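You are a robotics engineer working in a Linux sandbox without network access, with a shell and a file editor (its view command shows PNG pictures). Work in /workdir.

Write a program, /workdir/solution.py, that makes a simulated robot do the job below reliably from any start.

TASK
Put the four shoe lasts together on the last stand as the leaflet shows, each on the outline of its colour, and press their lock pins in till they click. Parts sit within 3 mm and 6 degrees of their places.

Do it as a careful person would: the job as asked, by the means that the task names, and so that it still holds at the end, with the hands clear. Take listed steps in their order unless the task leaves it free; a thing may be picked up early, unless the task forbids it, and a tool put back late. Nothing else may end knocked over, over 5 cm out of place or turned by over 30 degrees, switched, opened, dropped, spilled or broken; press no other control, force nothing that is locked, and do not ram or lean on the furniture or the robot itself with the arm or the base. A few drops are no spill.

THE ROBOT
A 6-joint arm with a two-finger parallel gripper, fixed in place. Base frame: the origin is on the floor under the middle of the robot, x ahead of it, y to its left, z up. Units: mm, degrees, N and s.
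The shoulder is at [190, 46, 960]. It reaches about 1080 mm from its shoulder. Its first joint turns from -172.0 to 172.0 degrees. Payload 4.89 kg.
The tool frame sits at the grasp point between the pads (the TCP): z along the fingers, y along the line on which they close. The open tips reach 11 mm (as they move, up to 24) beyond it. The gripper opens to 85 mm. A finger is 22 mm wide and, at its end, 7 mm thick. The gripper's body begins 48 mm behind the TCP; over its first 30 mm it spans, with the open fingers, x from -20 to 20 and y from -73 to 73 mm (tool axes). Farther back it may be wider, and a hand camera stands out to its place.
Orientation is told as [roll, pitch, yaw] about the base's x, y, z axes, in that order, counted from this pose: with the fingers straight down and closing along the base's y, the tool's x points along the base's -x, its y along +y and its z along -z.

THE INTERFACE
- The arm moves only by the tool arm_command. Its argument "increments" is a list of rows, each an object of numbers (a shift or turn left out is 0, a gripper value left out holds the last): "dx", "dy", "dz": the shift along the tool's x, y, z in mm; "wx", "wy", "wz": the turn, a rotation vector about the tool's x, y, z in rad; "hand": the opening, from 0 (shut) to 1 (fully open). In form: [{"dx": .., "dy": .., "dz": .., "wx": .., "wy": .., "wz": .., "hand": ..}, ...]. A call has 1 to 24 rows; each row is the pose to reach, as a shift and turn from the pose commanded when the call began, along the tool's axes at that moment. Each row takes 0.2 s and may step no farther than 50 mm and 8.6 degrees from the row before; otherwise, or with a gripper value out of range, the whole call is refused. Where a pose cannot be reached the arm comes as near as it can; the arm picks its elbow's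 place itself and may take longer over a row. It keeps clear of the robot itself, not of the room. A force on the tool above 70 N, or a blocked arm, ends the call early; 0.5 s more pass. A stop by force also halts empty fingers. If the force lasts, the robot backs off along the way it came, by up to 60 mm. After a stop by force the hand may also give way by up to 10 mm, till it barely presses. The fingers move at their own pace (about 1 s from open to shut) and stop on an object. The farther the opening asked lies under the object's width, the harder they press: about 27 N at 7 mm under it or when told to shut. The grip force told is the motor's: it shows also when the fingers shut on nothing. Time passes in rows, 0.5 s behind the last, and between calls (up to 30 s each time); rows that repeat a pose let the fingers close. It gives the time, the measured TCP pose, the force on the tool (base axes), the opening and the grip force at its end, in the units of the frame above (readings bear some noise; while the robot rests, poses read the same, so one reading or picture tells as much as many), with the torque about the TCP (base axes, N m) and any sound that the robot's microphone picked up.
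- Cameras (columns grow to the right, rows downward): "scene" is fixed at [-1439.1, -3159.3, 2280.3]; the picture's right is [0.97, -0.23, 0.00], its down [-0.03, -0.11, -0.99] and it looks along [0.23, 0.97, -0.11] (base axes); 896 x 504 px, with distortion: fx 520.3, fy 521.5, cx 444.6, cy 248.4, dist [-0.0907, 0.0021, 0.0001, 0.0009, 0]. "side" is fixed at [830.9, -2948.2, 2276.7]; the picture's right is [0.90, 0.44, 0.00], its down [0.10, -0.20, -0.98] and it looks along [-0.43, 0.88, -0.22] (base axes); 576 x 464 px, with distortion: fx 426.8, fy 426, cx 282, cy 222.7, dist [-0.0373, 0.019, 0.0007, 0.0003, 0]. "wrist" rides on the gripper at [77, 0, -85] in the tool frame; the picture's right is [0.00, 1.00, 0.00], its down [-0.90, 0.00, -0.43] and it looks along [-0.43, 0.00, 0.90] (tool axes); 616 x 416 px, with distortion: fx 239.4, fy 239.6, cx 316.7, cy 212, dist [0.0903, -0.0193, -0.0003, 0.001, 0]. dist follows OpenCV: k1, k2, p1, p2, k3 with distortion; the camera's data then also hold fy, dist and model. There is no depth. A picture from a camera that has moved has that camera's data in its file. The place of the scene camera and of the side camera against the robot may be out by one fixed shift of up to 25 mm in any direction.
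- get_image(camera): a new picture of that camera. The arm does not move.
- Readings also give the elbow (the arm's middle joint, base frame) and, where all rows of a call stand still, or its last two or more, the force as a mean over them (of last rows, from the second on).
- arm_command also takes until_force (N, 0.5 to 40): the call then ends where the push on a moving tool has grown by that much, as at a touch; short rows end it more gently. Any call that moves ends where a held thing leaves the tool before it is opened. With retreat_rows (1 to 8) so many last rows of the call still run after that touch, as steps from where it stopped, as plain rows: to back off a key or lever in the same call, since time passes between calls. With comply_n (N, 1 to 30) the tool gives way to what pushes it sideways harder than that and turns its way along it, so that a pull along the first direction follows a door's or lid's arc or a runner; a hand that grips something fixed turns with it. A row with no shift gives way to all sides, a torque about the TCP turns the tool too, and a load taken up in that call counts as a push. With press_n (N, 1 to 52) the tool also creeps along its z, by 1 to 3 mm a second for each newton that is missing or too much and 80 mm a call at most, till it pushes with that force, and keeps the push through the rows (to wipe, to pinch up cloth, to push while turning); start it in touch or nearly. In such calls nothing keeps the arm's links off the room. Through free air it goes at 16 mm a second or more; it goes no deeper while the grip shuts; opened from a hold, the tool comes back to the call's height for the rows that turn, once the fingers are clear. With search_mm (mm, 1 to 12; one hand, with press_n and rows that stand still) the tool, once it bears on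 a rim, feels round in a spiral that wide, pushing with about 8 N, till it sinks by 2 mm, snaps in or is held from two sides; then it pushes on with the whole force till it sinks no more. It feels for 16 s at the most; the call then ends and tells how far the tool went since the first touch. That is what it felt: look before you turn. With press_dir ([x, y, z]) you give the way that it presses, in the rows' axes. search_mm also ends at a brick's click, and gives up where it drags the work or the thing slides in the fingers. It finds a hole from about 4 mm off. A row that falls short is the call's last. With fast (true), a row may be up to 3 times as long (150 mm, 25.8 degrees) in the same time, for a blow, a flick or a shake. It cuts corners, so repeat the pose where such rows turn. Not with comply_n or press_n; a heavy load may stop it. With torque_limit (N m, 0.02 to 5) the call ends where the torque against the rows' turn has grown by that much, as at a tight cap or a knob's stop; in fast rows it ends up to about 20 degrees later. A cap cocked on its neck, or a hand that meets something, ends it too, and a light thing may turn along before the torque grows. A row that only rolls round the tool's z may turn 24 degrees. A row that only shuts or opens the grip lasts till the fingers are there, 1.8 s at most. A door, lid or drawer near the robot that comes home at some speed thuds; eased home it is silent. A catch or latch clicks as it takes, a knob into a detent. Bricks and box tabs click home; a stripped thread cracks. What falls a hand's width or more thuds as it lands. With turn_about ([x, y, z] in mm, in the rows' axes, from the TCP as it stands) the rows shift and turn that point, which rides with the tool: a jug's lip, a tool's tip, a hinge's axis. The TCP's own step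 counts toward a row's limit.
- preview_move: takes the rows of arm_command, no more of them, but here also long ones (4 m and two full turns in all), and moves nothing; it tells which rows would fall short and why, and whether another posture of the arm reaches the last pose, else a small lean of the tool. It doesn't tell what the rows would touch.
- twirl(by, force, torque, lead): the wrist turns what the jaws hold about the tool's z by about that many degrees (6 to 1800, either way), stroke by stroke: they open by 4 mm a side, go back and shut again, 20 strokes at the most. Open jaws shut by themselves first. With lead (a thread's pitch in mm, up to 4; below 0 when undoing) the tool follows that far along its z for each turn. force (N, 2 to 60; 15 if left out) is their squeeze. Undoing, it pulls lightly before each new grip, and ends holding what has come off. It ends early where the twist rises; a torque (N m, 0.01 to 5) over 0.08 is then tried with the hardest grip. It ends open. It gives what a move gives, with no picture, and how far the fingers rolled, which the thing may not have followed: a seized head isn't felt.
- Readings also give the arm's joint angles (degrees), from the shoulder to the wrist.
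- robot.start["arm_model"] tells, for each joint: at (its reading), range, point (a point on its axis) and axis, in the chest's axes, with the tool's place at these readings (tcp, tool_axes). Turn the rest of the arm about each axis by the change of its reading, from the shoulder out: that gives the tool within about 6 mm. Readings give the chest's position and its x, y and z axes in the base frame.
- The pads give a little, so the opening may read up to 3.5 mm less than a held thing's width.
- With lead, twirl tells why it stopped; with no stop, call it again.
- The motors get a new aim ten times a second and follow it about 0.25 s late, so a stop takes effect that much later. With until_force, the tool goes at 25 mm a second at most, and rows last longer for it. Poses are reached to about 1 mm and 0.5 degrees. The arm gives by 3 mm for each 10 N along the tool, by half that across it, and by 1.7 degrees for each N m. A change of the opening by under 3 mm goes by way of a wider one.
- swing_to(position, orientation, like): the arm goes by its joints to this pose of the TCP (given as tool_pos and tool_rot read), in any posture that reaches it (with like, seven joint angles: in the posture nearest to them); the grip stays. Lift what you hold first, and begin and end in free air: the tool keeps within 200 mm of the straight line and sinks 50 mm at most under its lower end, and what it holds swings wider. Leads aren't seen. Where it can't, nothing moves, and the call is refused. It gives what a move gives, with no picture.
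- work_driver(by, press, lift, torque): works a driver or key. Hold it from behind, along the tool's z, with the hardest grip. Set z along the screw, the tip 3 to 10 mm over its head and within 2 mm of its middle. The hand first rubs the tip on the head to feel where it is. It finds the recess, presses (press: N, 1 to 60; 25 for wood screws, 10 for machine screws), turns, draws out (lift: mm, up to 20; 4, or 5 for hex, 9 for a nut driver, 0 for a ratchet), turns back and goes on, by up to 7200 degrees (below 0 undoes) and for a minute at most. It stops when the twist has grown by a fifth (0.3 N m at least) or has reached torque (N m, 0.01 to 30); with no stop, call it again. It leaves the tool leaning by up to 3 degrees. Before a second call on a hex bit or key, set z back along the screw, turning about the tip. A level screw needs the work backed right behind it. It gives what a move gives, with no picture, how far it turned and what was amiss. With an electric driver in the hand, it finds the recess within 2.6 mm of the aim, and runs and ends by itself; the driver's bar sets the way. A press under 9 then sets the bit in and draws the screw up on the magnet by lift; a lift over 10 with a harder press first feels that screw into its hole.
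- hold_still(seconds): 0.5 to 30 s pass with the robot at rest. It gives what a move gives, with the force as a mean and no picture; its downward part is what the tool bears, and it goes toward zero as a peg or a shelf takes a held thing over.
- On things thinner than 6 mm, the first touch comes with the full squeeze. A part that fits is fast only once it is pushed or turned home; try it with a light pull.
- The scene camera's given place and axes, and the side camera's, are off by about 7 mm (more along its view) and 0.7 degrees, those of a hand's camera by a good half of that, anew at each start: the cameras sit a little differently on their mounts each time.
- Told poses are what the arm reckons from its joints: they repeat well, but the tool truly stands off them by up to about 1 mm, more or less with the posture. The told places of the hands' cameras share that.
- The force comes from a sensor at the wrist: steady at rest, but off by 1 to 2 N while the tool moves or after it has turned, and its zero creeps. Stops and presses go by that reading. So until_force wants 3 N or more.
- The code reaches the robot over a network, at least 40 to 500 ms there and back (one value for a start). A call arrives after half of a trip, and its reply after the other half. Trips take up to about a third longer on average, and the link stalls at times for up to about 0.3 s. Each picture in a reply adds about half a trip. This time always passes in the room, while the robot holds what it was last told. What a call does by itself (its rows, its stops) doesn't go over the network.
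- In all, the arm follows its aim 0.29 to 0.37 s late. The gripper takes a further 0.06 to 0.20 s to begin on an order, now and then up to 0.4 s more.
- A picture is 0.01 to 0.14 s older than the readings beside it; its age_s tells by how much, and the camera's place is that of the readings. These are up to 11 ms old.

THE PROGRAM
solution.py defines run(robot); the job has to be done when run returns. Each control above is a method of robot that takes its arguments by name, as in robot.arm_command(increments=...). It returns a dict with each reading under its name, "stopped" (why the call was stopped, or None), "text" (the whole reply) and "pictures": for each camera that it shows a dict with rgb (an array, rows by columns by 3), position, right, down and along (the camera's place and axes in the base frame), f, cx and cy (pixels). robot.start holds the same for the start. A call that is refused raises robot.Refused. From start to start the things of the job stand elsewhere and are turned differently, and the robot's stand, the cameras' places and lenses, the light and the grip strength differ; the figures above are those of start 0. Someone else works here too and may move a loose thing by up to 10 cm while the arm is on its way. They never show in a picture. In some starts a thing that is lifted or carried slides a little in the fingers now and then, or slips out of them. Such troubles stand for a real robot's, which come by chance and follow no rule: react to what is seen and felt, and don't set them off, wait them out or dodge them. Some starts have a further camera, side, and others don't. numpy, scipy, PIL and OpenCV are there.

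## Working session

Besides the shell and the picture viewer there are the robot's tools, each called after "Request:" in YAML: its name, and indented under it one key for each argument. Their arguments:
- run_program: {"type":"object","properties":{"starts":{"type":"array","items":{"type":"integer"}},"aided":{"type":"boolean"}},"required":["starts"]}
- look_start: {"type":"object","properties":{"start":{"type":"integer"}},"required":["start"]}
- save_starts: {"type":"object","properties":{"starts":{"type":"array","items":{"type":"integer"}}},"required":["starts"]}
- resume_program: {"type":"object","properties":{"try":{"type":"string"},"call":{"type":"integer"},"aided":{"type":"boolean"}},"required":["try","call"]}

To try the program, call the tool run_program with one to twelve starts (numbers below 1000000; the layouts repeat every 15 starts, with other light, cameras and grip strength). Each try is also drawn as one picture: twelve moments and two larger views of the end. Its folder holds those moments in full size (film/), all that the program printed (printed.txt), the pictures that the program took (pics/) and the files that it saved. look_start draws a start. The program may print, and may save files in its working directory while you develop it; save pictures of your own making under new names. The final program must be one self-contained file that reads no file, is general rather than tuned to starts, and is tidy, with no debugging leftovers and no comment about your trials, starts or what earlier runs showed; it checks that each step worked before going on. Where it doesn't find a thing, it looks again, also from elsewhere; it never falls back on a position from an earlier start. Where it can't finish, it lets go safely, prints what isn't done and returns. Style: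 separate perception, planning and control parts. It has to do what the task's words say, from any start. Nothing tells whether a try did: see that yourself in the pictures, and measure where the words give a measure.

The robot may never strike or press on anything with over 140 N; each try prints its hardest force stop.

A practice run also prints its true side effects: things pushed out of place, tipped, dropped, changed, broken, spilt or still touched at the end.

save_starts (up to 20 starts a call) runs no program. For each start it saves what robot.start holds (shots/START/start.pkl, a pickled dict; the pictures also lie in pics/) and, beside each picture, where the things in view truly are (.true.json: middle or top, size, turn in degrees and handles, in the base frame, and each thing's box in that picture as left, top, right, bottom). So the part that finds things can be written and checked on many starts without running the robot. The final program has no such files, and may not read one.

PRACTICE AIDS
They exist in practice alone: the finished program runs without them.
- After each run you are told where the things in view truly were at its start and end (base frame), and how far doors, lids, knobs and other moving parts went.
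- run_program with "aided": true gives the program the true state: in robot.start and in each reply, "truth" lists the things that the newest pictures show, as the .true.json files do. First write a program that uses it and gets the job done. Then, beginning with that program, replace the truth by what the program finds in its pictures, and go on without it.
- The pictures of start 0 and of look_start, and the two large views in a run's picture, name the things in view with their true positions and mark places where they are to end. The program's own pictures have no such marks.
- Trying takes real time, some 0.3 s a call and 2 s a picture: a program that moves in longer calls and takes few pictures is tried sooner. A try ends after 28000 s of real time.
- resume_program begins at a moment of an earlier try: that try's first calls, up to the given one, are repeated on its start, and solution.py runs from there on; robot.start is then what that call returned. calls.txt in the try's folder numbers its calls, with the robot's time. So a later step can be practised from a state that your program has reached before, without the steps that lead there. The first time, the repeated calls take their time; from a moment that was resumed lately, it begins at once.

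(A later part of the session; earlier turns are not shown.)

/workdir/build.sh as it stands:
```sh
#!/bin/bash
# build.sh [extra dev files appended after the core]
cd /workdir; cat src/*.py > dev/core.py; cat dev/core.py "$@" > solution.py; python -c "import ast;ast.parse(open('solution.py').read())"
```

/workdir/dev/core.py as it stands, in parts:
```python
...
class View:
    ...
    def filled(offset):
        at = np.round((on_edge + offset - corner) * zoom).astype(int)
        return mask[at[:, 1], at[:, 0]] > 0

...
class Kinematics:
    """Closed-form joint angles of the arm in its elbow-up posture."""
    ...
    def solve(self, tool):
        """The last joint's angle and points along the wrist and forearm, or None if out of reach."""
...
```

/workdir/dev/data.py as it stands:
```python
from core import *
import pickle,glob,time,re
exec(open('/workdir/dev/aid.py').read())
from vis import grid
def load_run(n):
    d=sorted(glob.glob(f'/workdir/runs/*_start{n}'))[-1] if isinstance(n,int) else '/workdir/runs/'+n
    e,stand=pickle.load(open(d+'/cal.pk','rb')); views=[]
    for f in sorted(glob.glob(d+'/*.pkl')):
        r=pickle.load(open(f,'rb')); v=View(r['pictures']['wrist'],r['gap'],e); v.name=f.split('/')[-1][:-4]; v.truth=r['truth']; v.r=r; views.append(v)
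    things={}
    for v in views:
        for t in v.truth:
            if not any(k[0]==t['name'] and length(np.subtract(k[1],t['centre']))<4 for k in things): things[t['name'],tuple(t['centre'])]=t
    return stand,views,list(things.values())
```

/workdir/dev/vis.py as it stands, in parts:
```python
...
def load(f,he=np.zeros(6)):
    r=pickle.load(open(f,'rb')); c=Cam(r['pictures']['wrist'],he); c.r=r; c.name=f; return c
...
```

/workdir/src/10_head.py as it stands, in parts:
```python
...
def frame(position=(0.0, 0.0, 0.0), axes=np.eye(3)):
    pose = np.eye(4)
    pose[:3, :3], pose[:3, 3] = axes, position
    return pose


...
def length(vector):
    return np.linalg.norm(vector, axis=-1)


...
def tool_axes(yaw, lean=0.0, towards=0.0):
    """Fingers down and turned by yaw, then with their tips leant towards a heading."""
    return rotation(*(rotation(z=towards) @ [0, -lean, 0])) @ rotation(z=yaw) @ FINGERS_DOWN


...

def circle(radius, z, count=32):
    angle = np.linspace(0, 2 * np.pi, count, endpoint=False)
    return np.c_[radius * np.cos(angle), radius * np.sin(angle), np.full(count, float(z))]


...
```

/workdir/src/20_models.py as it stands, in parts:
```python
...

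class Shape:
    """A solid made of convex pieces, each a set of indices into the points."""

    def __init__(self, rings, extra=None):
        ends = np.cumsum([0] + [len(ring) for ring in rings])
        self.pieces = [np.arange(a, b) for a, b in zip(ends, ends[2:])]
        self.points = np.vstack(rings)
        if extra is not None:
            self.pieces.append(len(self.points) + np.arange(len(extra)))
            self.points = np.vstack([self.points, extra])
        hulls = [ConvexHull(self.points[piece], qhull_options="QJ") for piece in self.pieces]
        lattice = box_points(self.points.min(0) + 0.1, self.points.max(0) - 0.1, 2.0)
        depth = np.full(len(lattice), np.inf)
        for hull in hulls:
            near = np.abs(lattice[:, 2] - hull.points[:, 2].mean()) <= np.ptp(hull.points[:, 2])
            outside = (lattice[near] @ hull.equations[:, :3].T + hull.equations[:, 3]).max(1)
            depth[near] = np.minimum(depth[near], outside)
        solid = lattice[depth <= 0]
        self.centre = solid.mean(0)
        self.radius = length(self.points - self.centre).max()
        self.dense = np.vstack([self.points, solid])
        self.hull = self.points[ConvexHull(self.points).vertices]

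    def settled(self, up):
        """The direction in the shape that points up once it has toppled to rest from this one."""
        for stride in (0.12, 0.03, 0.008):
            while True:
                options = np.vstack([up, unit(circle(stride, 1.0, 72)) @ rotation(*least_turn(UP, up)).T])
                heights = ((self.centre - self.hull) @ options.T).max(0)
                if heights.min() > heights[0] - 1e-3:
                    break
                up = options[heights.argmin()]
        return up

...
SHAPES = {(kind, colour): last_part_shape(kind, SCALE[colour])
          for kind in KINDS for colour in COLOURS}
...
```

View /workdir/m2.png

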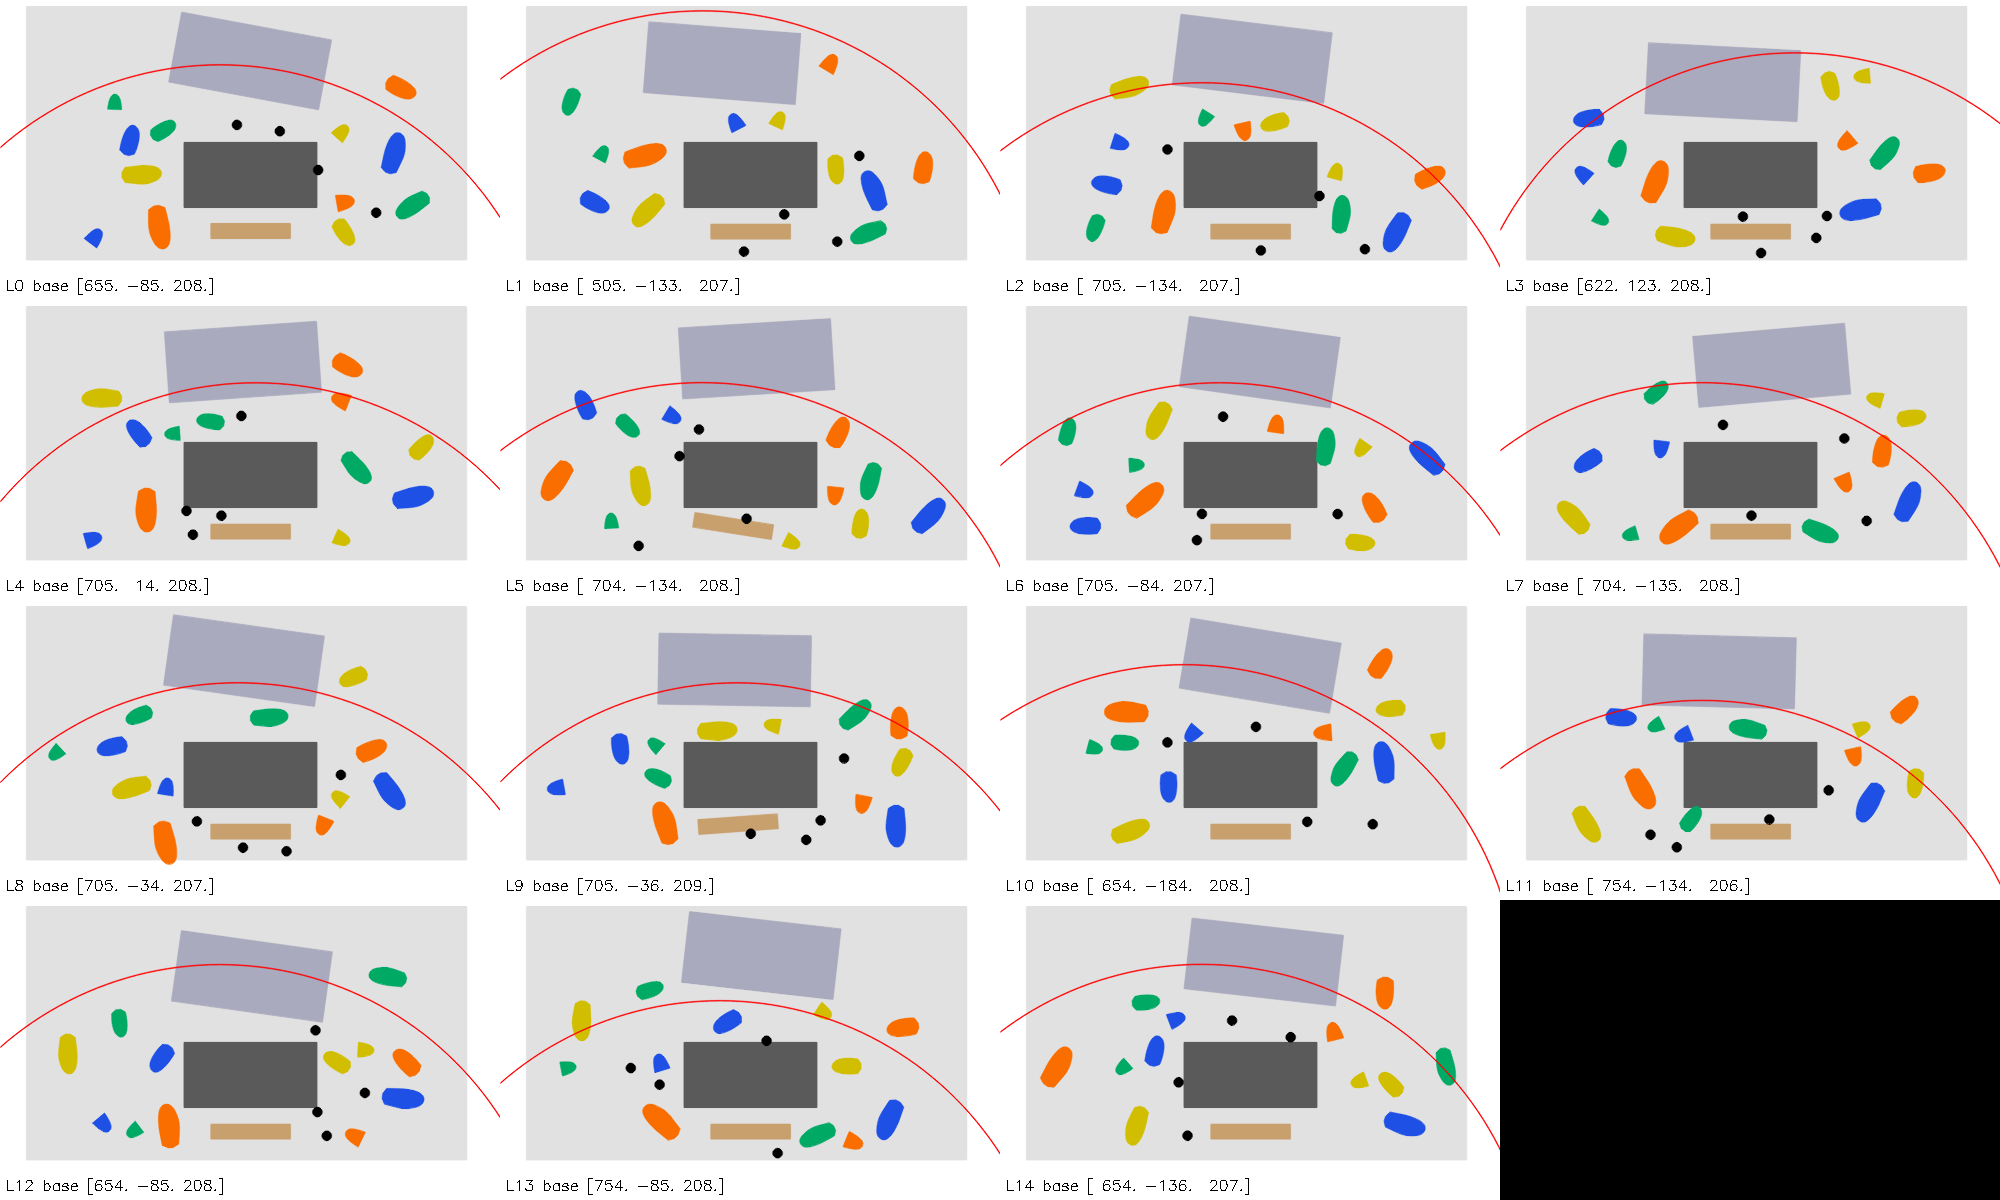

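View /workdir/m.png

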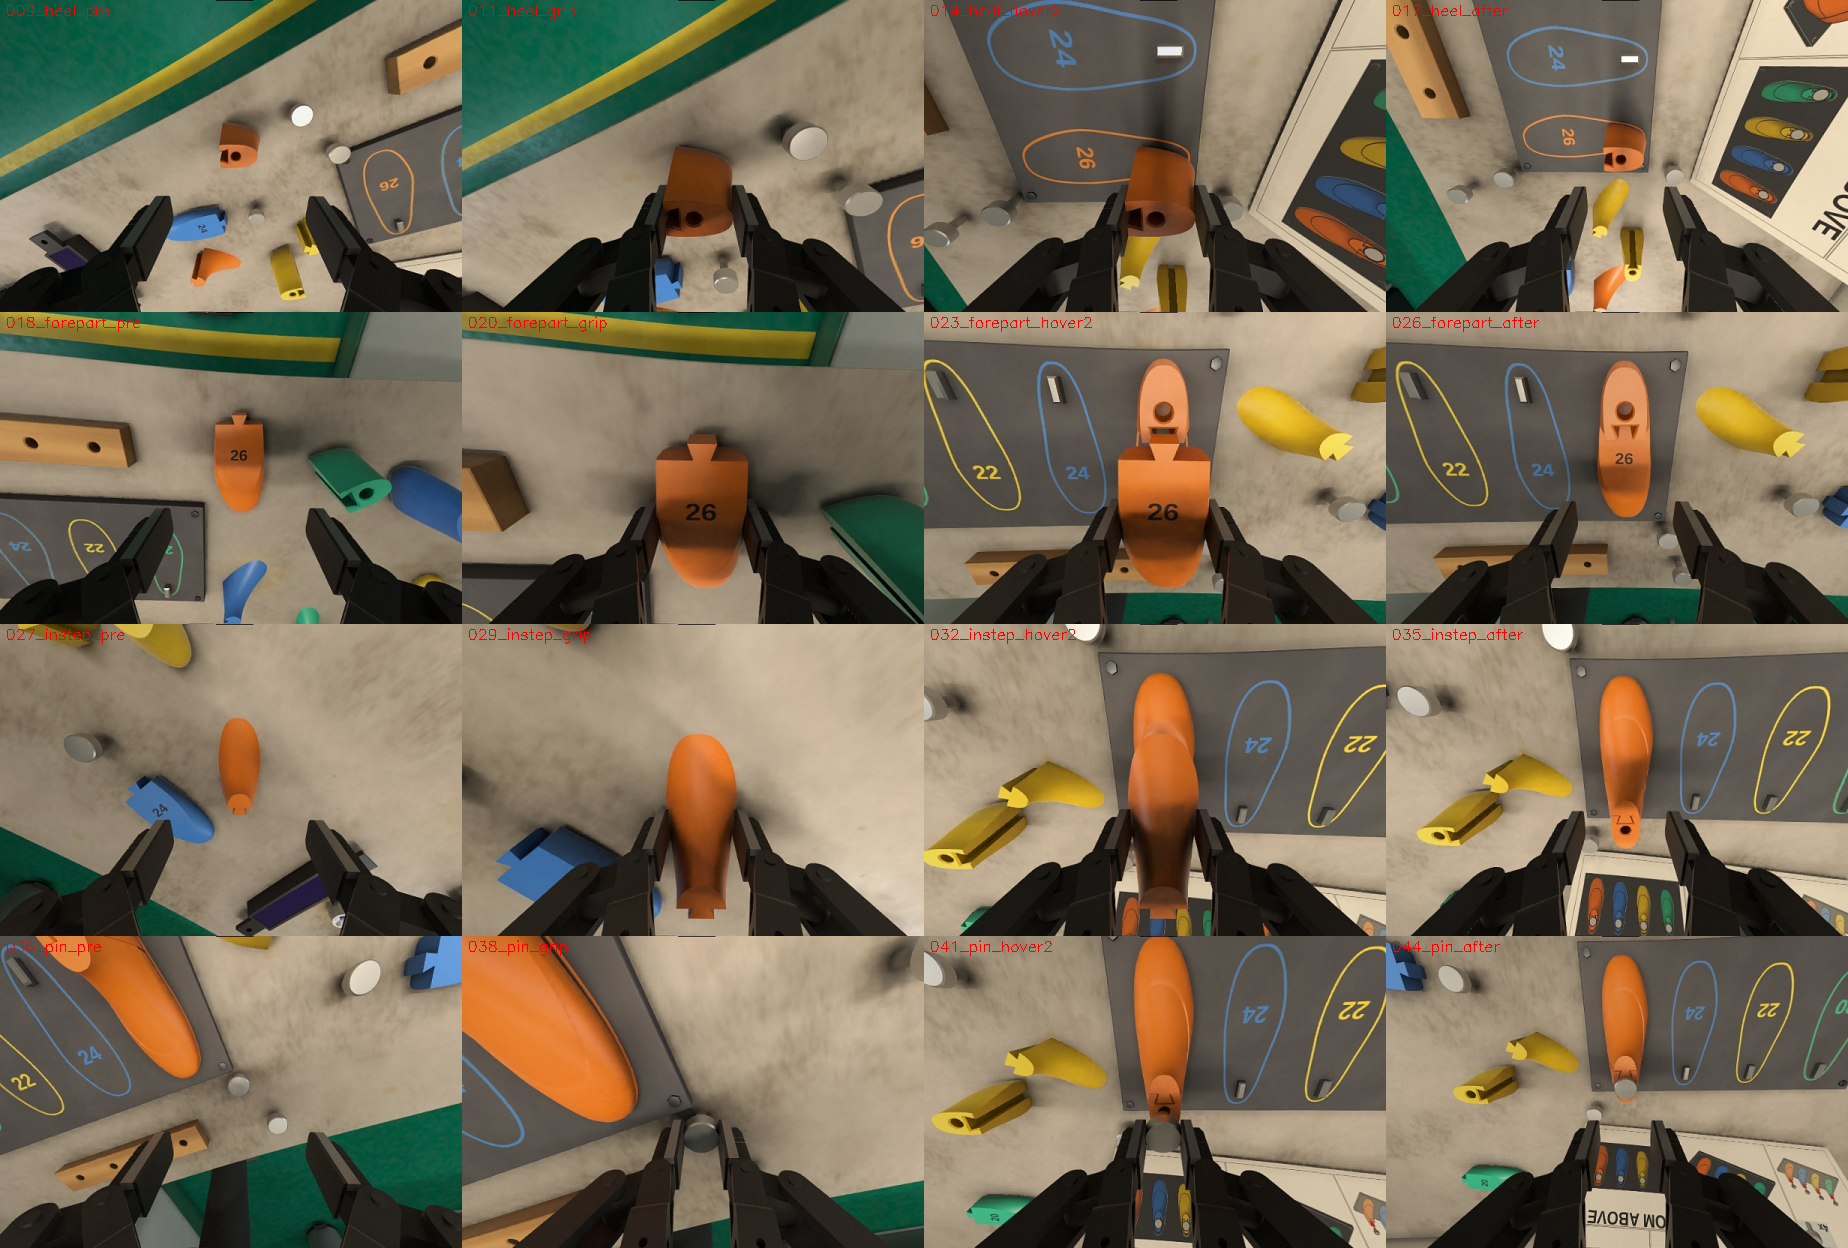

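```bash
cd /workdir && python - <<'E'
import re
s=open('src/20_models.py').read()
a=s.index("        hulls = [ConvexHull(self.points[piece]"); b=s.index("    def settled")
s=s[:a]+'''        volumes = [ConvexHull(self.points[piece], qhull_options="QJ").volume for piece in self.pieces]
        middles = [centroid(self.points[piece]) for piece in self.pieces]
        self.centre = np.average(middles, axis=0, weights=volumes)
        self.hull = self.points[ConvexHull(self.points).vertices]
        self.skin = np.vstack([lofted(*pair) for pair in zip(rings, rings[1:])])
        if extra is not None:
            self.skin = np.vstack([self.skin, filled(extra, 2.0)])

'''+s[b:]
s=s.replace('''class Shape:
    """A solid made of convex pieces, each a set of indices into the points."""
''','''def lofted(lower, upper):
    """Close points on the wall between two rings."""
    rings = np.stack([lower, upper])
    rings = np.concatenate([np.linspace(a, b, int(length(b - a).max() / 1.5) + 1, endpoint=False, axis=1)
                            for a, b in zip(rings.swapaxes(0, 1), np.roll(rings, -1, 1).swapaxes(0, 1))], 1)
    return np.linspace(*rings, int(length(upper - lower).max() / 1.2) + 2).reshape(-1, 3)


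class Shape:
    """A solid made of convex pieces, each a set of indices into the points."""
''')
open('src/20_models.py','w').write(s)
s=open('src/10_head.py').read()
s=s.replace('''def circle(radius''','''def filled(corners, spacing):
    """The corners of a convex solid and points on the lines between them, about so far apart."""
    steps = int(length(np.ptp(corners, axis=0)) / spacing) + 2
    points = np.linspace(corners[:, None], corners[None], steps).reshape(-1, 3)
    return np.vstack([corners, points[np.unique(np.round(points / spacing), axis=0, return_index=True)[1]]])


def centroid(corners):
    """The centre of a convex solid's volume."""
    apex = corners.mean(0)
    faces = corners[ConvexHull(corners, qhull_options="QJ").simplices] - apex
    return apex + np.average(faces.sum(1) / 4, axis=0, weights=np.abs(np.linalg.det(faces)))


def circle(radius''')
open('src/10_head.py','w').write(s)
E
grep -n "\.dense\|\.radius" src/*.py; ./build.sh; cd dev; cat > t14.py <<'E'
import time; t=time.time()
from data import *
print(time.time()-t)
for k in SHAPES:
    if k[1] in('blue',None): print(k,SHAPES[k].centre,len(SHAPES[k].skin),len(SHAPES[k].hull),np.array(SHAPES[k].fallen_ways).round(2).tolist() if k[1] else '')
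start=pickle.load(open('/workdir/shots/0/start.pkl','rb')); kin=Kinematics(start); print(vars(kin))
for lean in (-45,-30,0,10,20,30,40,50,60):
    out=[]
    for to in (0,45,60,75,90):
        r=[r for r in range(200,1200,4) if all(kin.solve(frame((60+r,0,z),tool_axes(0,lean,to))) for z in (765,855))]
        out.append((min(r),max(r)) if r else None)
    print(lean,out)
print([ (pickle.load(open(f'/workdir/shots/{n}/start.pkl','rb'))['tool_pos']) for n in range(15)])
E
python t14.py; grep -n "lift\|grip\|LOST\|seat" ../runs/006_start12/printed.txt | cut -c1-220 | head -20;  grep -n "^in \|seat\|rest\|touch\|press" ../runs/007_start27/printed.txt | cut -c1-150 | tail -24 | head -16
```

```text
0.5846245288848877
('heel', 'blue') [-18.29  -0.    31.31] 8590 362 [[0.2, -0.98, -0.1], [0.19, 0.98, -0.1], [-1.0, 0.0, 0.0], [-0.0, -0.0, -1.0]]
('forepart', 'blue') [45.86  0.66 10.48] 10167 438 [[-0.0, 0.0, -1.0]]
('instep', 'blue') [18.63 -0.02 14.71] 9418 92 [[-0.04, -0.97, -0.25], [-0.05, 0.97, -0.25], [0.86, -0.52, -0.0], [1.0, -0.0, 0.0], [-0.61, 0.01, -0.79]]
('pin', None) [-0.    0.   22.54] 1952 160 
{'base': array([ 59.9,   0.1, 959.8]), 'upper_arm': np.float64(425.0089023838405), 'forearm': np.float64(392.0098919281156), 'side_offset': np.float64(133.96702000000002), 'wrist_link': np.float64(100.01724000000003), 'hand_length': np.float64(242.07107), 'roll_limit': 172.0}
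-45 [(200, 704), (200, 760), (200, 800), (236, 844), (280, 896)]
-30 [(200, 764), (224, 808), (248, 836), (276, 868), (308, 900)]
0 [(324, 904), (324, 904), (324, 904), (324, 904), (324, 904)]
10 [(368, 948), (356, 936), (344, 924), (332, 912), (320, 904)]
20 [(408, 988), (384, 964), (360, 944), (336, 924), (312, 900)]
30 [(440, 1020), (404, 988), (372, 964), (332, 932), (292, 896)]
40 [(468, 1044), (420, 1008), (376, 980), (320, 936), (268, 892)]
50 [(488, 1056), (432, 1020), (372, 988), (296, 944), (232, 884)]
60 [(488, 1060), (440, 1020), (352, 992), (264, 944), (200, 872)]
[[359.9, -439.3, 1072.6], [515.9, -291.1, 994.7], [429.9, -253.2, 1009.5], [472.4, -130.8, 1070.0], [419.2, 401.4, 1029.8], [320.5, -375.1, 1042.2], [368.7, 284.4, 992.9], [379.1, -374.1, 1029.6], [595.4, -211.7, 1032.1], [478.6, -354.8, 1066.4], [239.3, -395.8, 1087.8], [560.2, 15.6, 1051.6], [603.7, -13.2, 1061.3], [347.3, 271.7, 1009.6], [433.5, -85.5, 1001.0]]
3:grip pos [204.7  289.21  54.5 ] err [-0.09  0.15  0.53  0.09 -0.04 -0.19] F [ 0.83 -0.41  0.21] T [0.01, 0.14, 0.04] gap 42.4 23.8 None None t 12.2
4:lift pos [205.   289.21 161.9 ] err [ 0. -0.  0.  0.  0.  0.] F [ 0.22 -0.01  0.75] T [0.02, 0.14, 0.04] gap 0.0 18.4 stopped in row 7: the held thing left the tool; the commanded pose is now the measured one None t 15
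12:seat pos [-20.74 131.38  62.9 ] err [-0.   -0.21 -0.1   0.07 -0.08 -0.03] F [ 0.2 -0.4  0.2] T [0.07, 0.03, 0.01] gap 0.0 18.9 None None t 30.3
30:grip pos [ 183.64 -224.41    8.9 ] err [ 0.6   0.08 -0.93  0.02 -0.31 -0.04] F [-3.14  0.48  2.32] T [0.06, -0.38, -0.1] gap 54.4 23.6 None None t 50.2
31:lift pos [ 184.23 -224.21  117.6 ] err [ 0.  0. -0.  0.  0.  0.] F [-3.81  0.74  1.17] T [0.09, -0.35, -0.11] gap 0.0 17.4 stopped in row 7: the held thing left the tool; the commanded pose is now the measured one Non
39:seat pos [ 44.16 131.55  23.4 ] err [0. 0. 0. 0. 0. 0.] F [0.1 0.1 0.4] T [-0.02, -0.07, -0.01] gap 0.0 17.3 stopped in row 13: the force on the tool changed by as much as was asked; the commanded pose now lies on the
58:grip pos [  9.84 442.31  11.6 ] err [-0.72 -0.19  0.09 -0.21  0.22 -0.25] F [-0.13 -0.23  0.22] T [0.07, -0.02, -0.01] gap 43.6 23.1 None None t 93.8
59:lift pos [  9.74 442.31 121.2 ] err [-0.62 -0.19 -0.31 -0.14  0.28 -0.25] F [-1.13  0.79 -0.84] T [-0.06, -0.15, -0.04] gap 43.6 23.2 None None t 97.0
67:seat pos [ 19.86 132.22  42.5 ] err [ 0.3  -0.39  0.13 -0.08  0.07 -0.19] F [-0.1  0.2  0.3] T [-0.02, -0.01, 0.0] gap 40.8 1.0 None None t 115.4
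84:grip pos [138.31 185.64  33.8 ] err [-0.4  -0.2   0.17  0.09 -0.04 -0.2 ] F [ 4.28 -0.67 -1.71] T [-0.15, 0.57, 0.15] gap 24.4 23.8 None None t 137.7
85:lift pos [137.91 185.34 143.9 ] err [ 0.    0.1   0.27  0.19 -0.07 -0.2 ] F [ 3.89  0.18 -2.41] T [-0.23, 0.49, 0.13] gap 24.4 24.0 None None t 141.0
92:seat pos [-16.74 132.08  89.7 ] err [ 0.04 -0.08  0.07 -0.1   0.   -0.34] F [ 0.2 -0.1 -0.8] T [0.01, 0.03, 0.0] gap 24.4 24.0 None None t 161.1
45:rest pos [ 20.   132.64  44.81] err [ 0.2  -0.77  3.   -0.11 -0.01  0.07] F [1.33 1.27 5.8 ] T [0.02, 0.19, 0.02] gap 44.3 28.5  None t 116.7
53:in pos [-16.32 133.54 113.29] err [-0.38 -1.54  0.3   0.11 -0.18 -0.29] F [ 0.6  0.2 -0.7] T [-0.02, 0.1, 0.0] gap 24.3 28.5  None t 145.6
54:in pos [-16.12 133.04 111.29] err [-0.58 -1.04  0.3   0.21 -0.18 -0.29] F [ 0.2 -0.3  0.3] T [0.14, -0.08, 0.0] gap 24.3 28.5  None t 146.5
55:in pos [-16.32 133.14 109.39] err [-0.38 -1.14  0.4   0.21 -0.18 -0.29] F [-0.2  1.  -0.3] T [-0.08, -0.07, -0.01] gap 24.3 29.2  None t 147.4
56:in pos [-16.62 133.04 107.39] err [-0.08 -1.04  0.4   0.21 -0.18 -0.29] F [ 0.6 -0.2  1. ] T [0.11, -0.01, 0.01] gap 24.3 28.7  None t 148.3
57:seat pos [-16.82 132.64  96.99] err [0. 0. 0. 0. 0. 0.] F [-0.6  0.8 -2.6] T [-0.04, -0.05, -0.01] gap 24.3 28.8 stopped in row 4: the force on the
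58:rest pos [-16.32 132.84  97.39] err [-0.5 -0.2  0.4 -0.  -0.2 -0. ] F [ 0.04  1.1  -2.33] T [0.01, -0.01, -0.02] gap 24.3 28.9  None t 151.4
62:touch pos [-16.12 132.34 103.59] err [-0.  0.  0.  0.  0.  0.] F [-0.3 -0.2  0.2] T [-0.01, -0.04, -0.02] gap 0.0 22.8 stopped in row 7: the force 
63:press pos [-16.12 132.34 103.59] err [ 0.   0.   1.5 -0.  -0.1  0. ] F [-0.37 -0.09  2.3 ] T [-0.01, -0.03, -0.01] gap 0.0 19.0  None t 161.4
64:press pos [-16.12 132.34 103.59] err [-0.   0.   3.  -0.  -0.1  0. ] F [-1.24  0.48  6.54] T [0.0, -0.03, -0.01] gap 0.0 18.4  None t 162.7
65:press pos [-16.42 132.44 102.89] err [ 0.3 -0.1  3.8 -0.  -0.1  0. ] F [-1.52  0.55  7.43] T [0.04, 0.02, 0.0] gap 0.0 18.6  None t 164.0
66:press pos [-16.22 132.34 101.59] err [ 0.1  0.   4.  -0.  -0.1  0. ] F [-1.73  0.59  7.9 ] T [0.08, 0.04, -0.01] gap 0.0 19.2  None t 165.3
67:press pos [-16.32 132.34 101.59] err [ 0.2  0.   5.5 -0.  -0.1  0. ] F [-2.18  0.92 10.33] T [0.07, 0.06, 0.0] gap 0.0 18.6  None t 166.7
68:press pos [-16.32 132.34 101.49] err [ 0.2  0.   6.9  0.  -0.   0. ] F [-2.91  1.48 14.49] T [0.0, 0.12, -0.02] gap 0.0 19.0  None t 168.0
69:press pos [-16.42 132.34 101.49] err [ 0.3  0.   8.4  0.  -0.   0. ] F [-3.46  1.66 16.67] T [0.05, 0.12, -0.02] gap 0.0 19.1  None t 169.3
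70:press pos [-16.52 132.44 101.49] err [ 0.4 -0.1  9.9  0.  -0.  -0.1] F [-4.28  2.1  20.58] T [0.09, 0.15, -0.02] gap 0.0 18.8  None t 170.6
```

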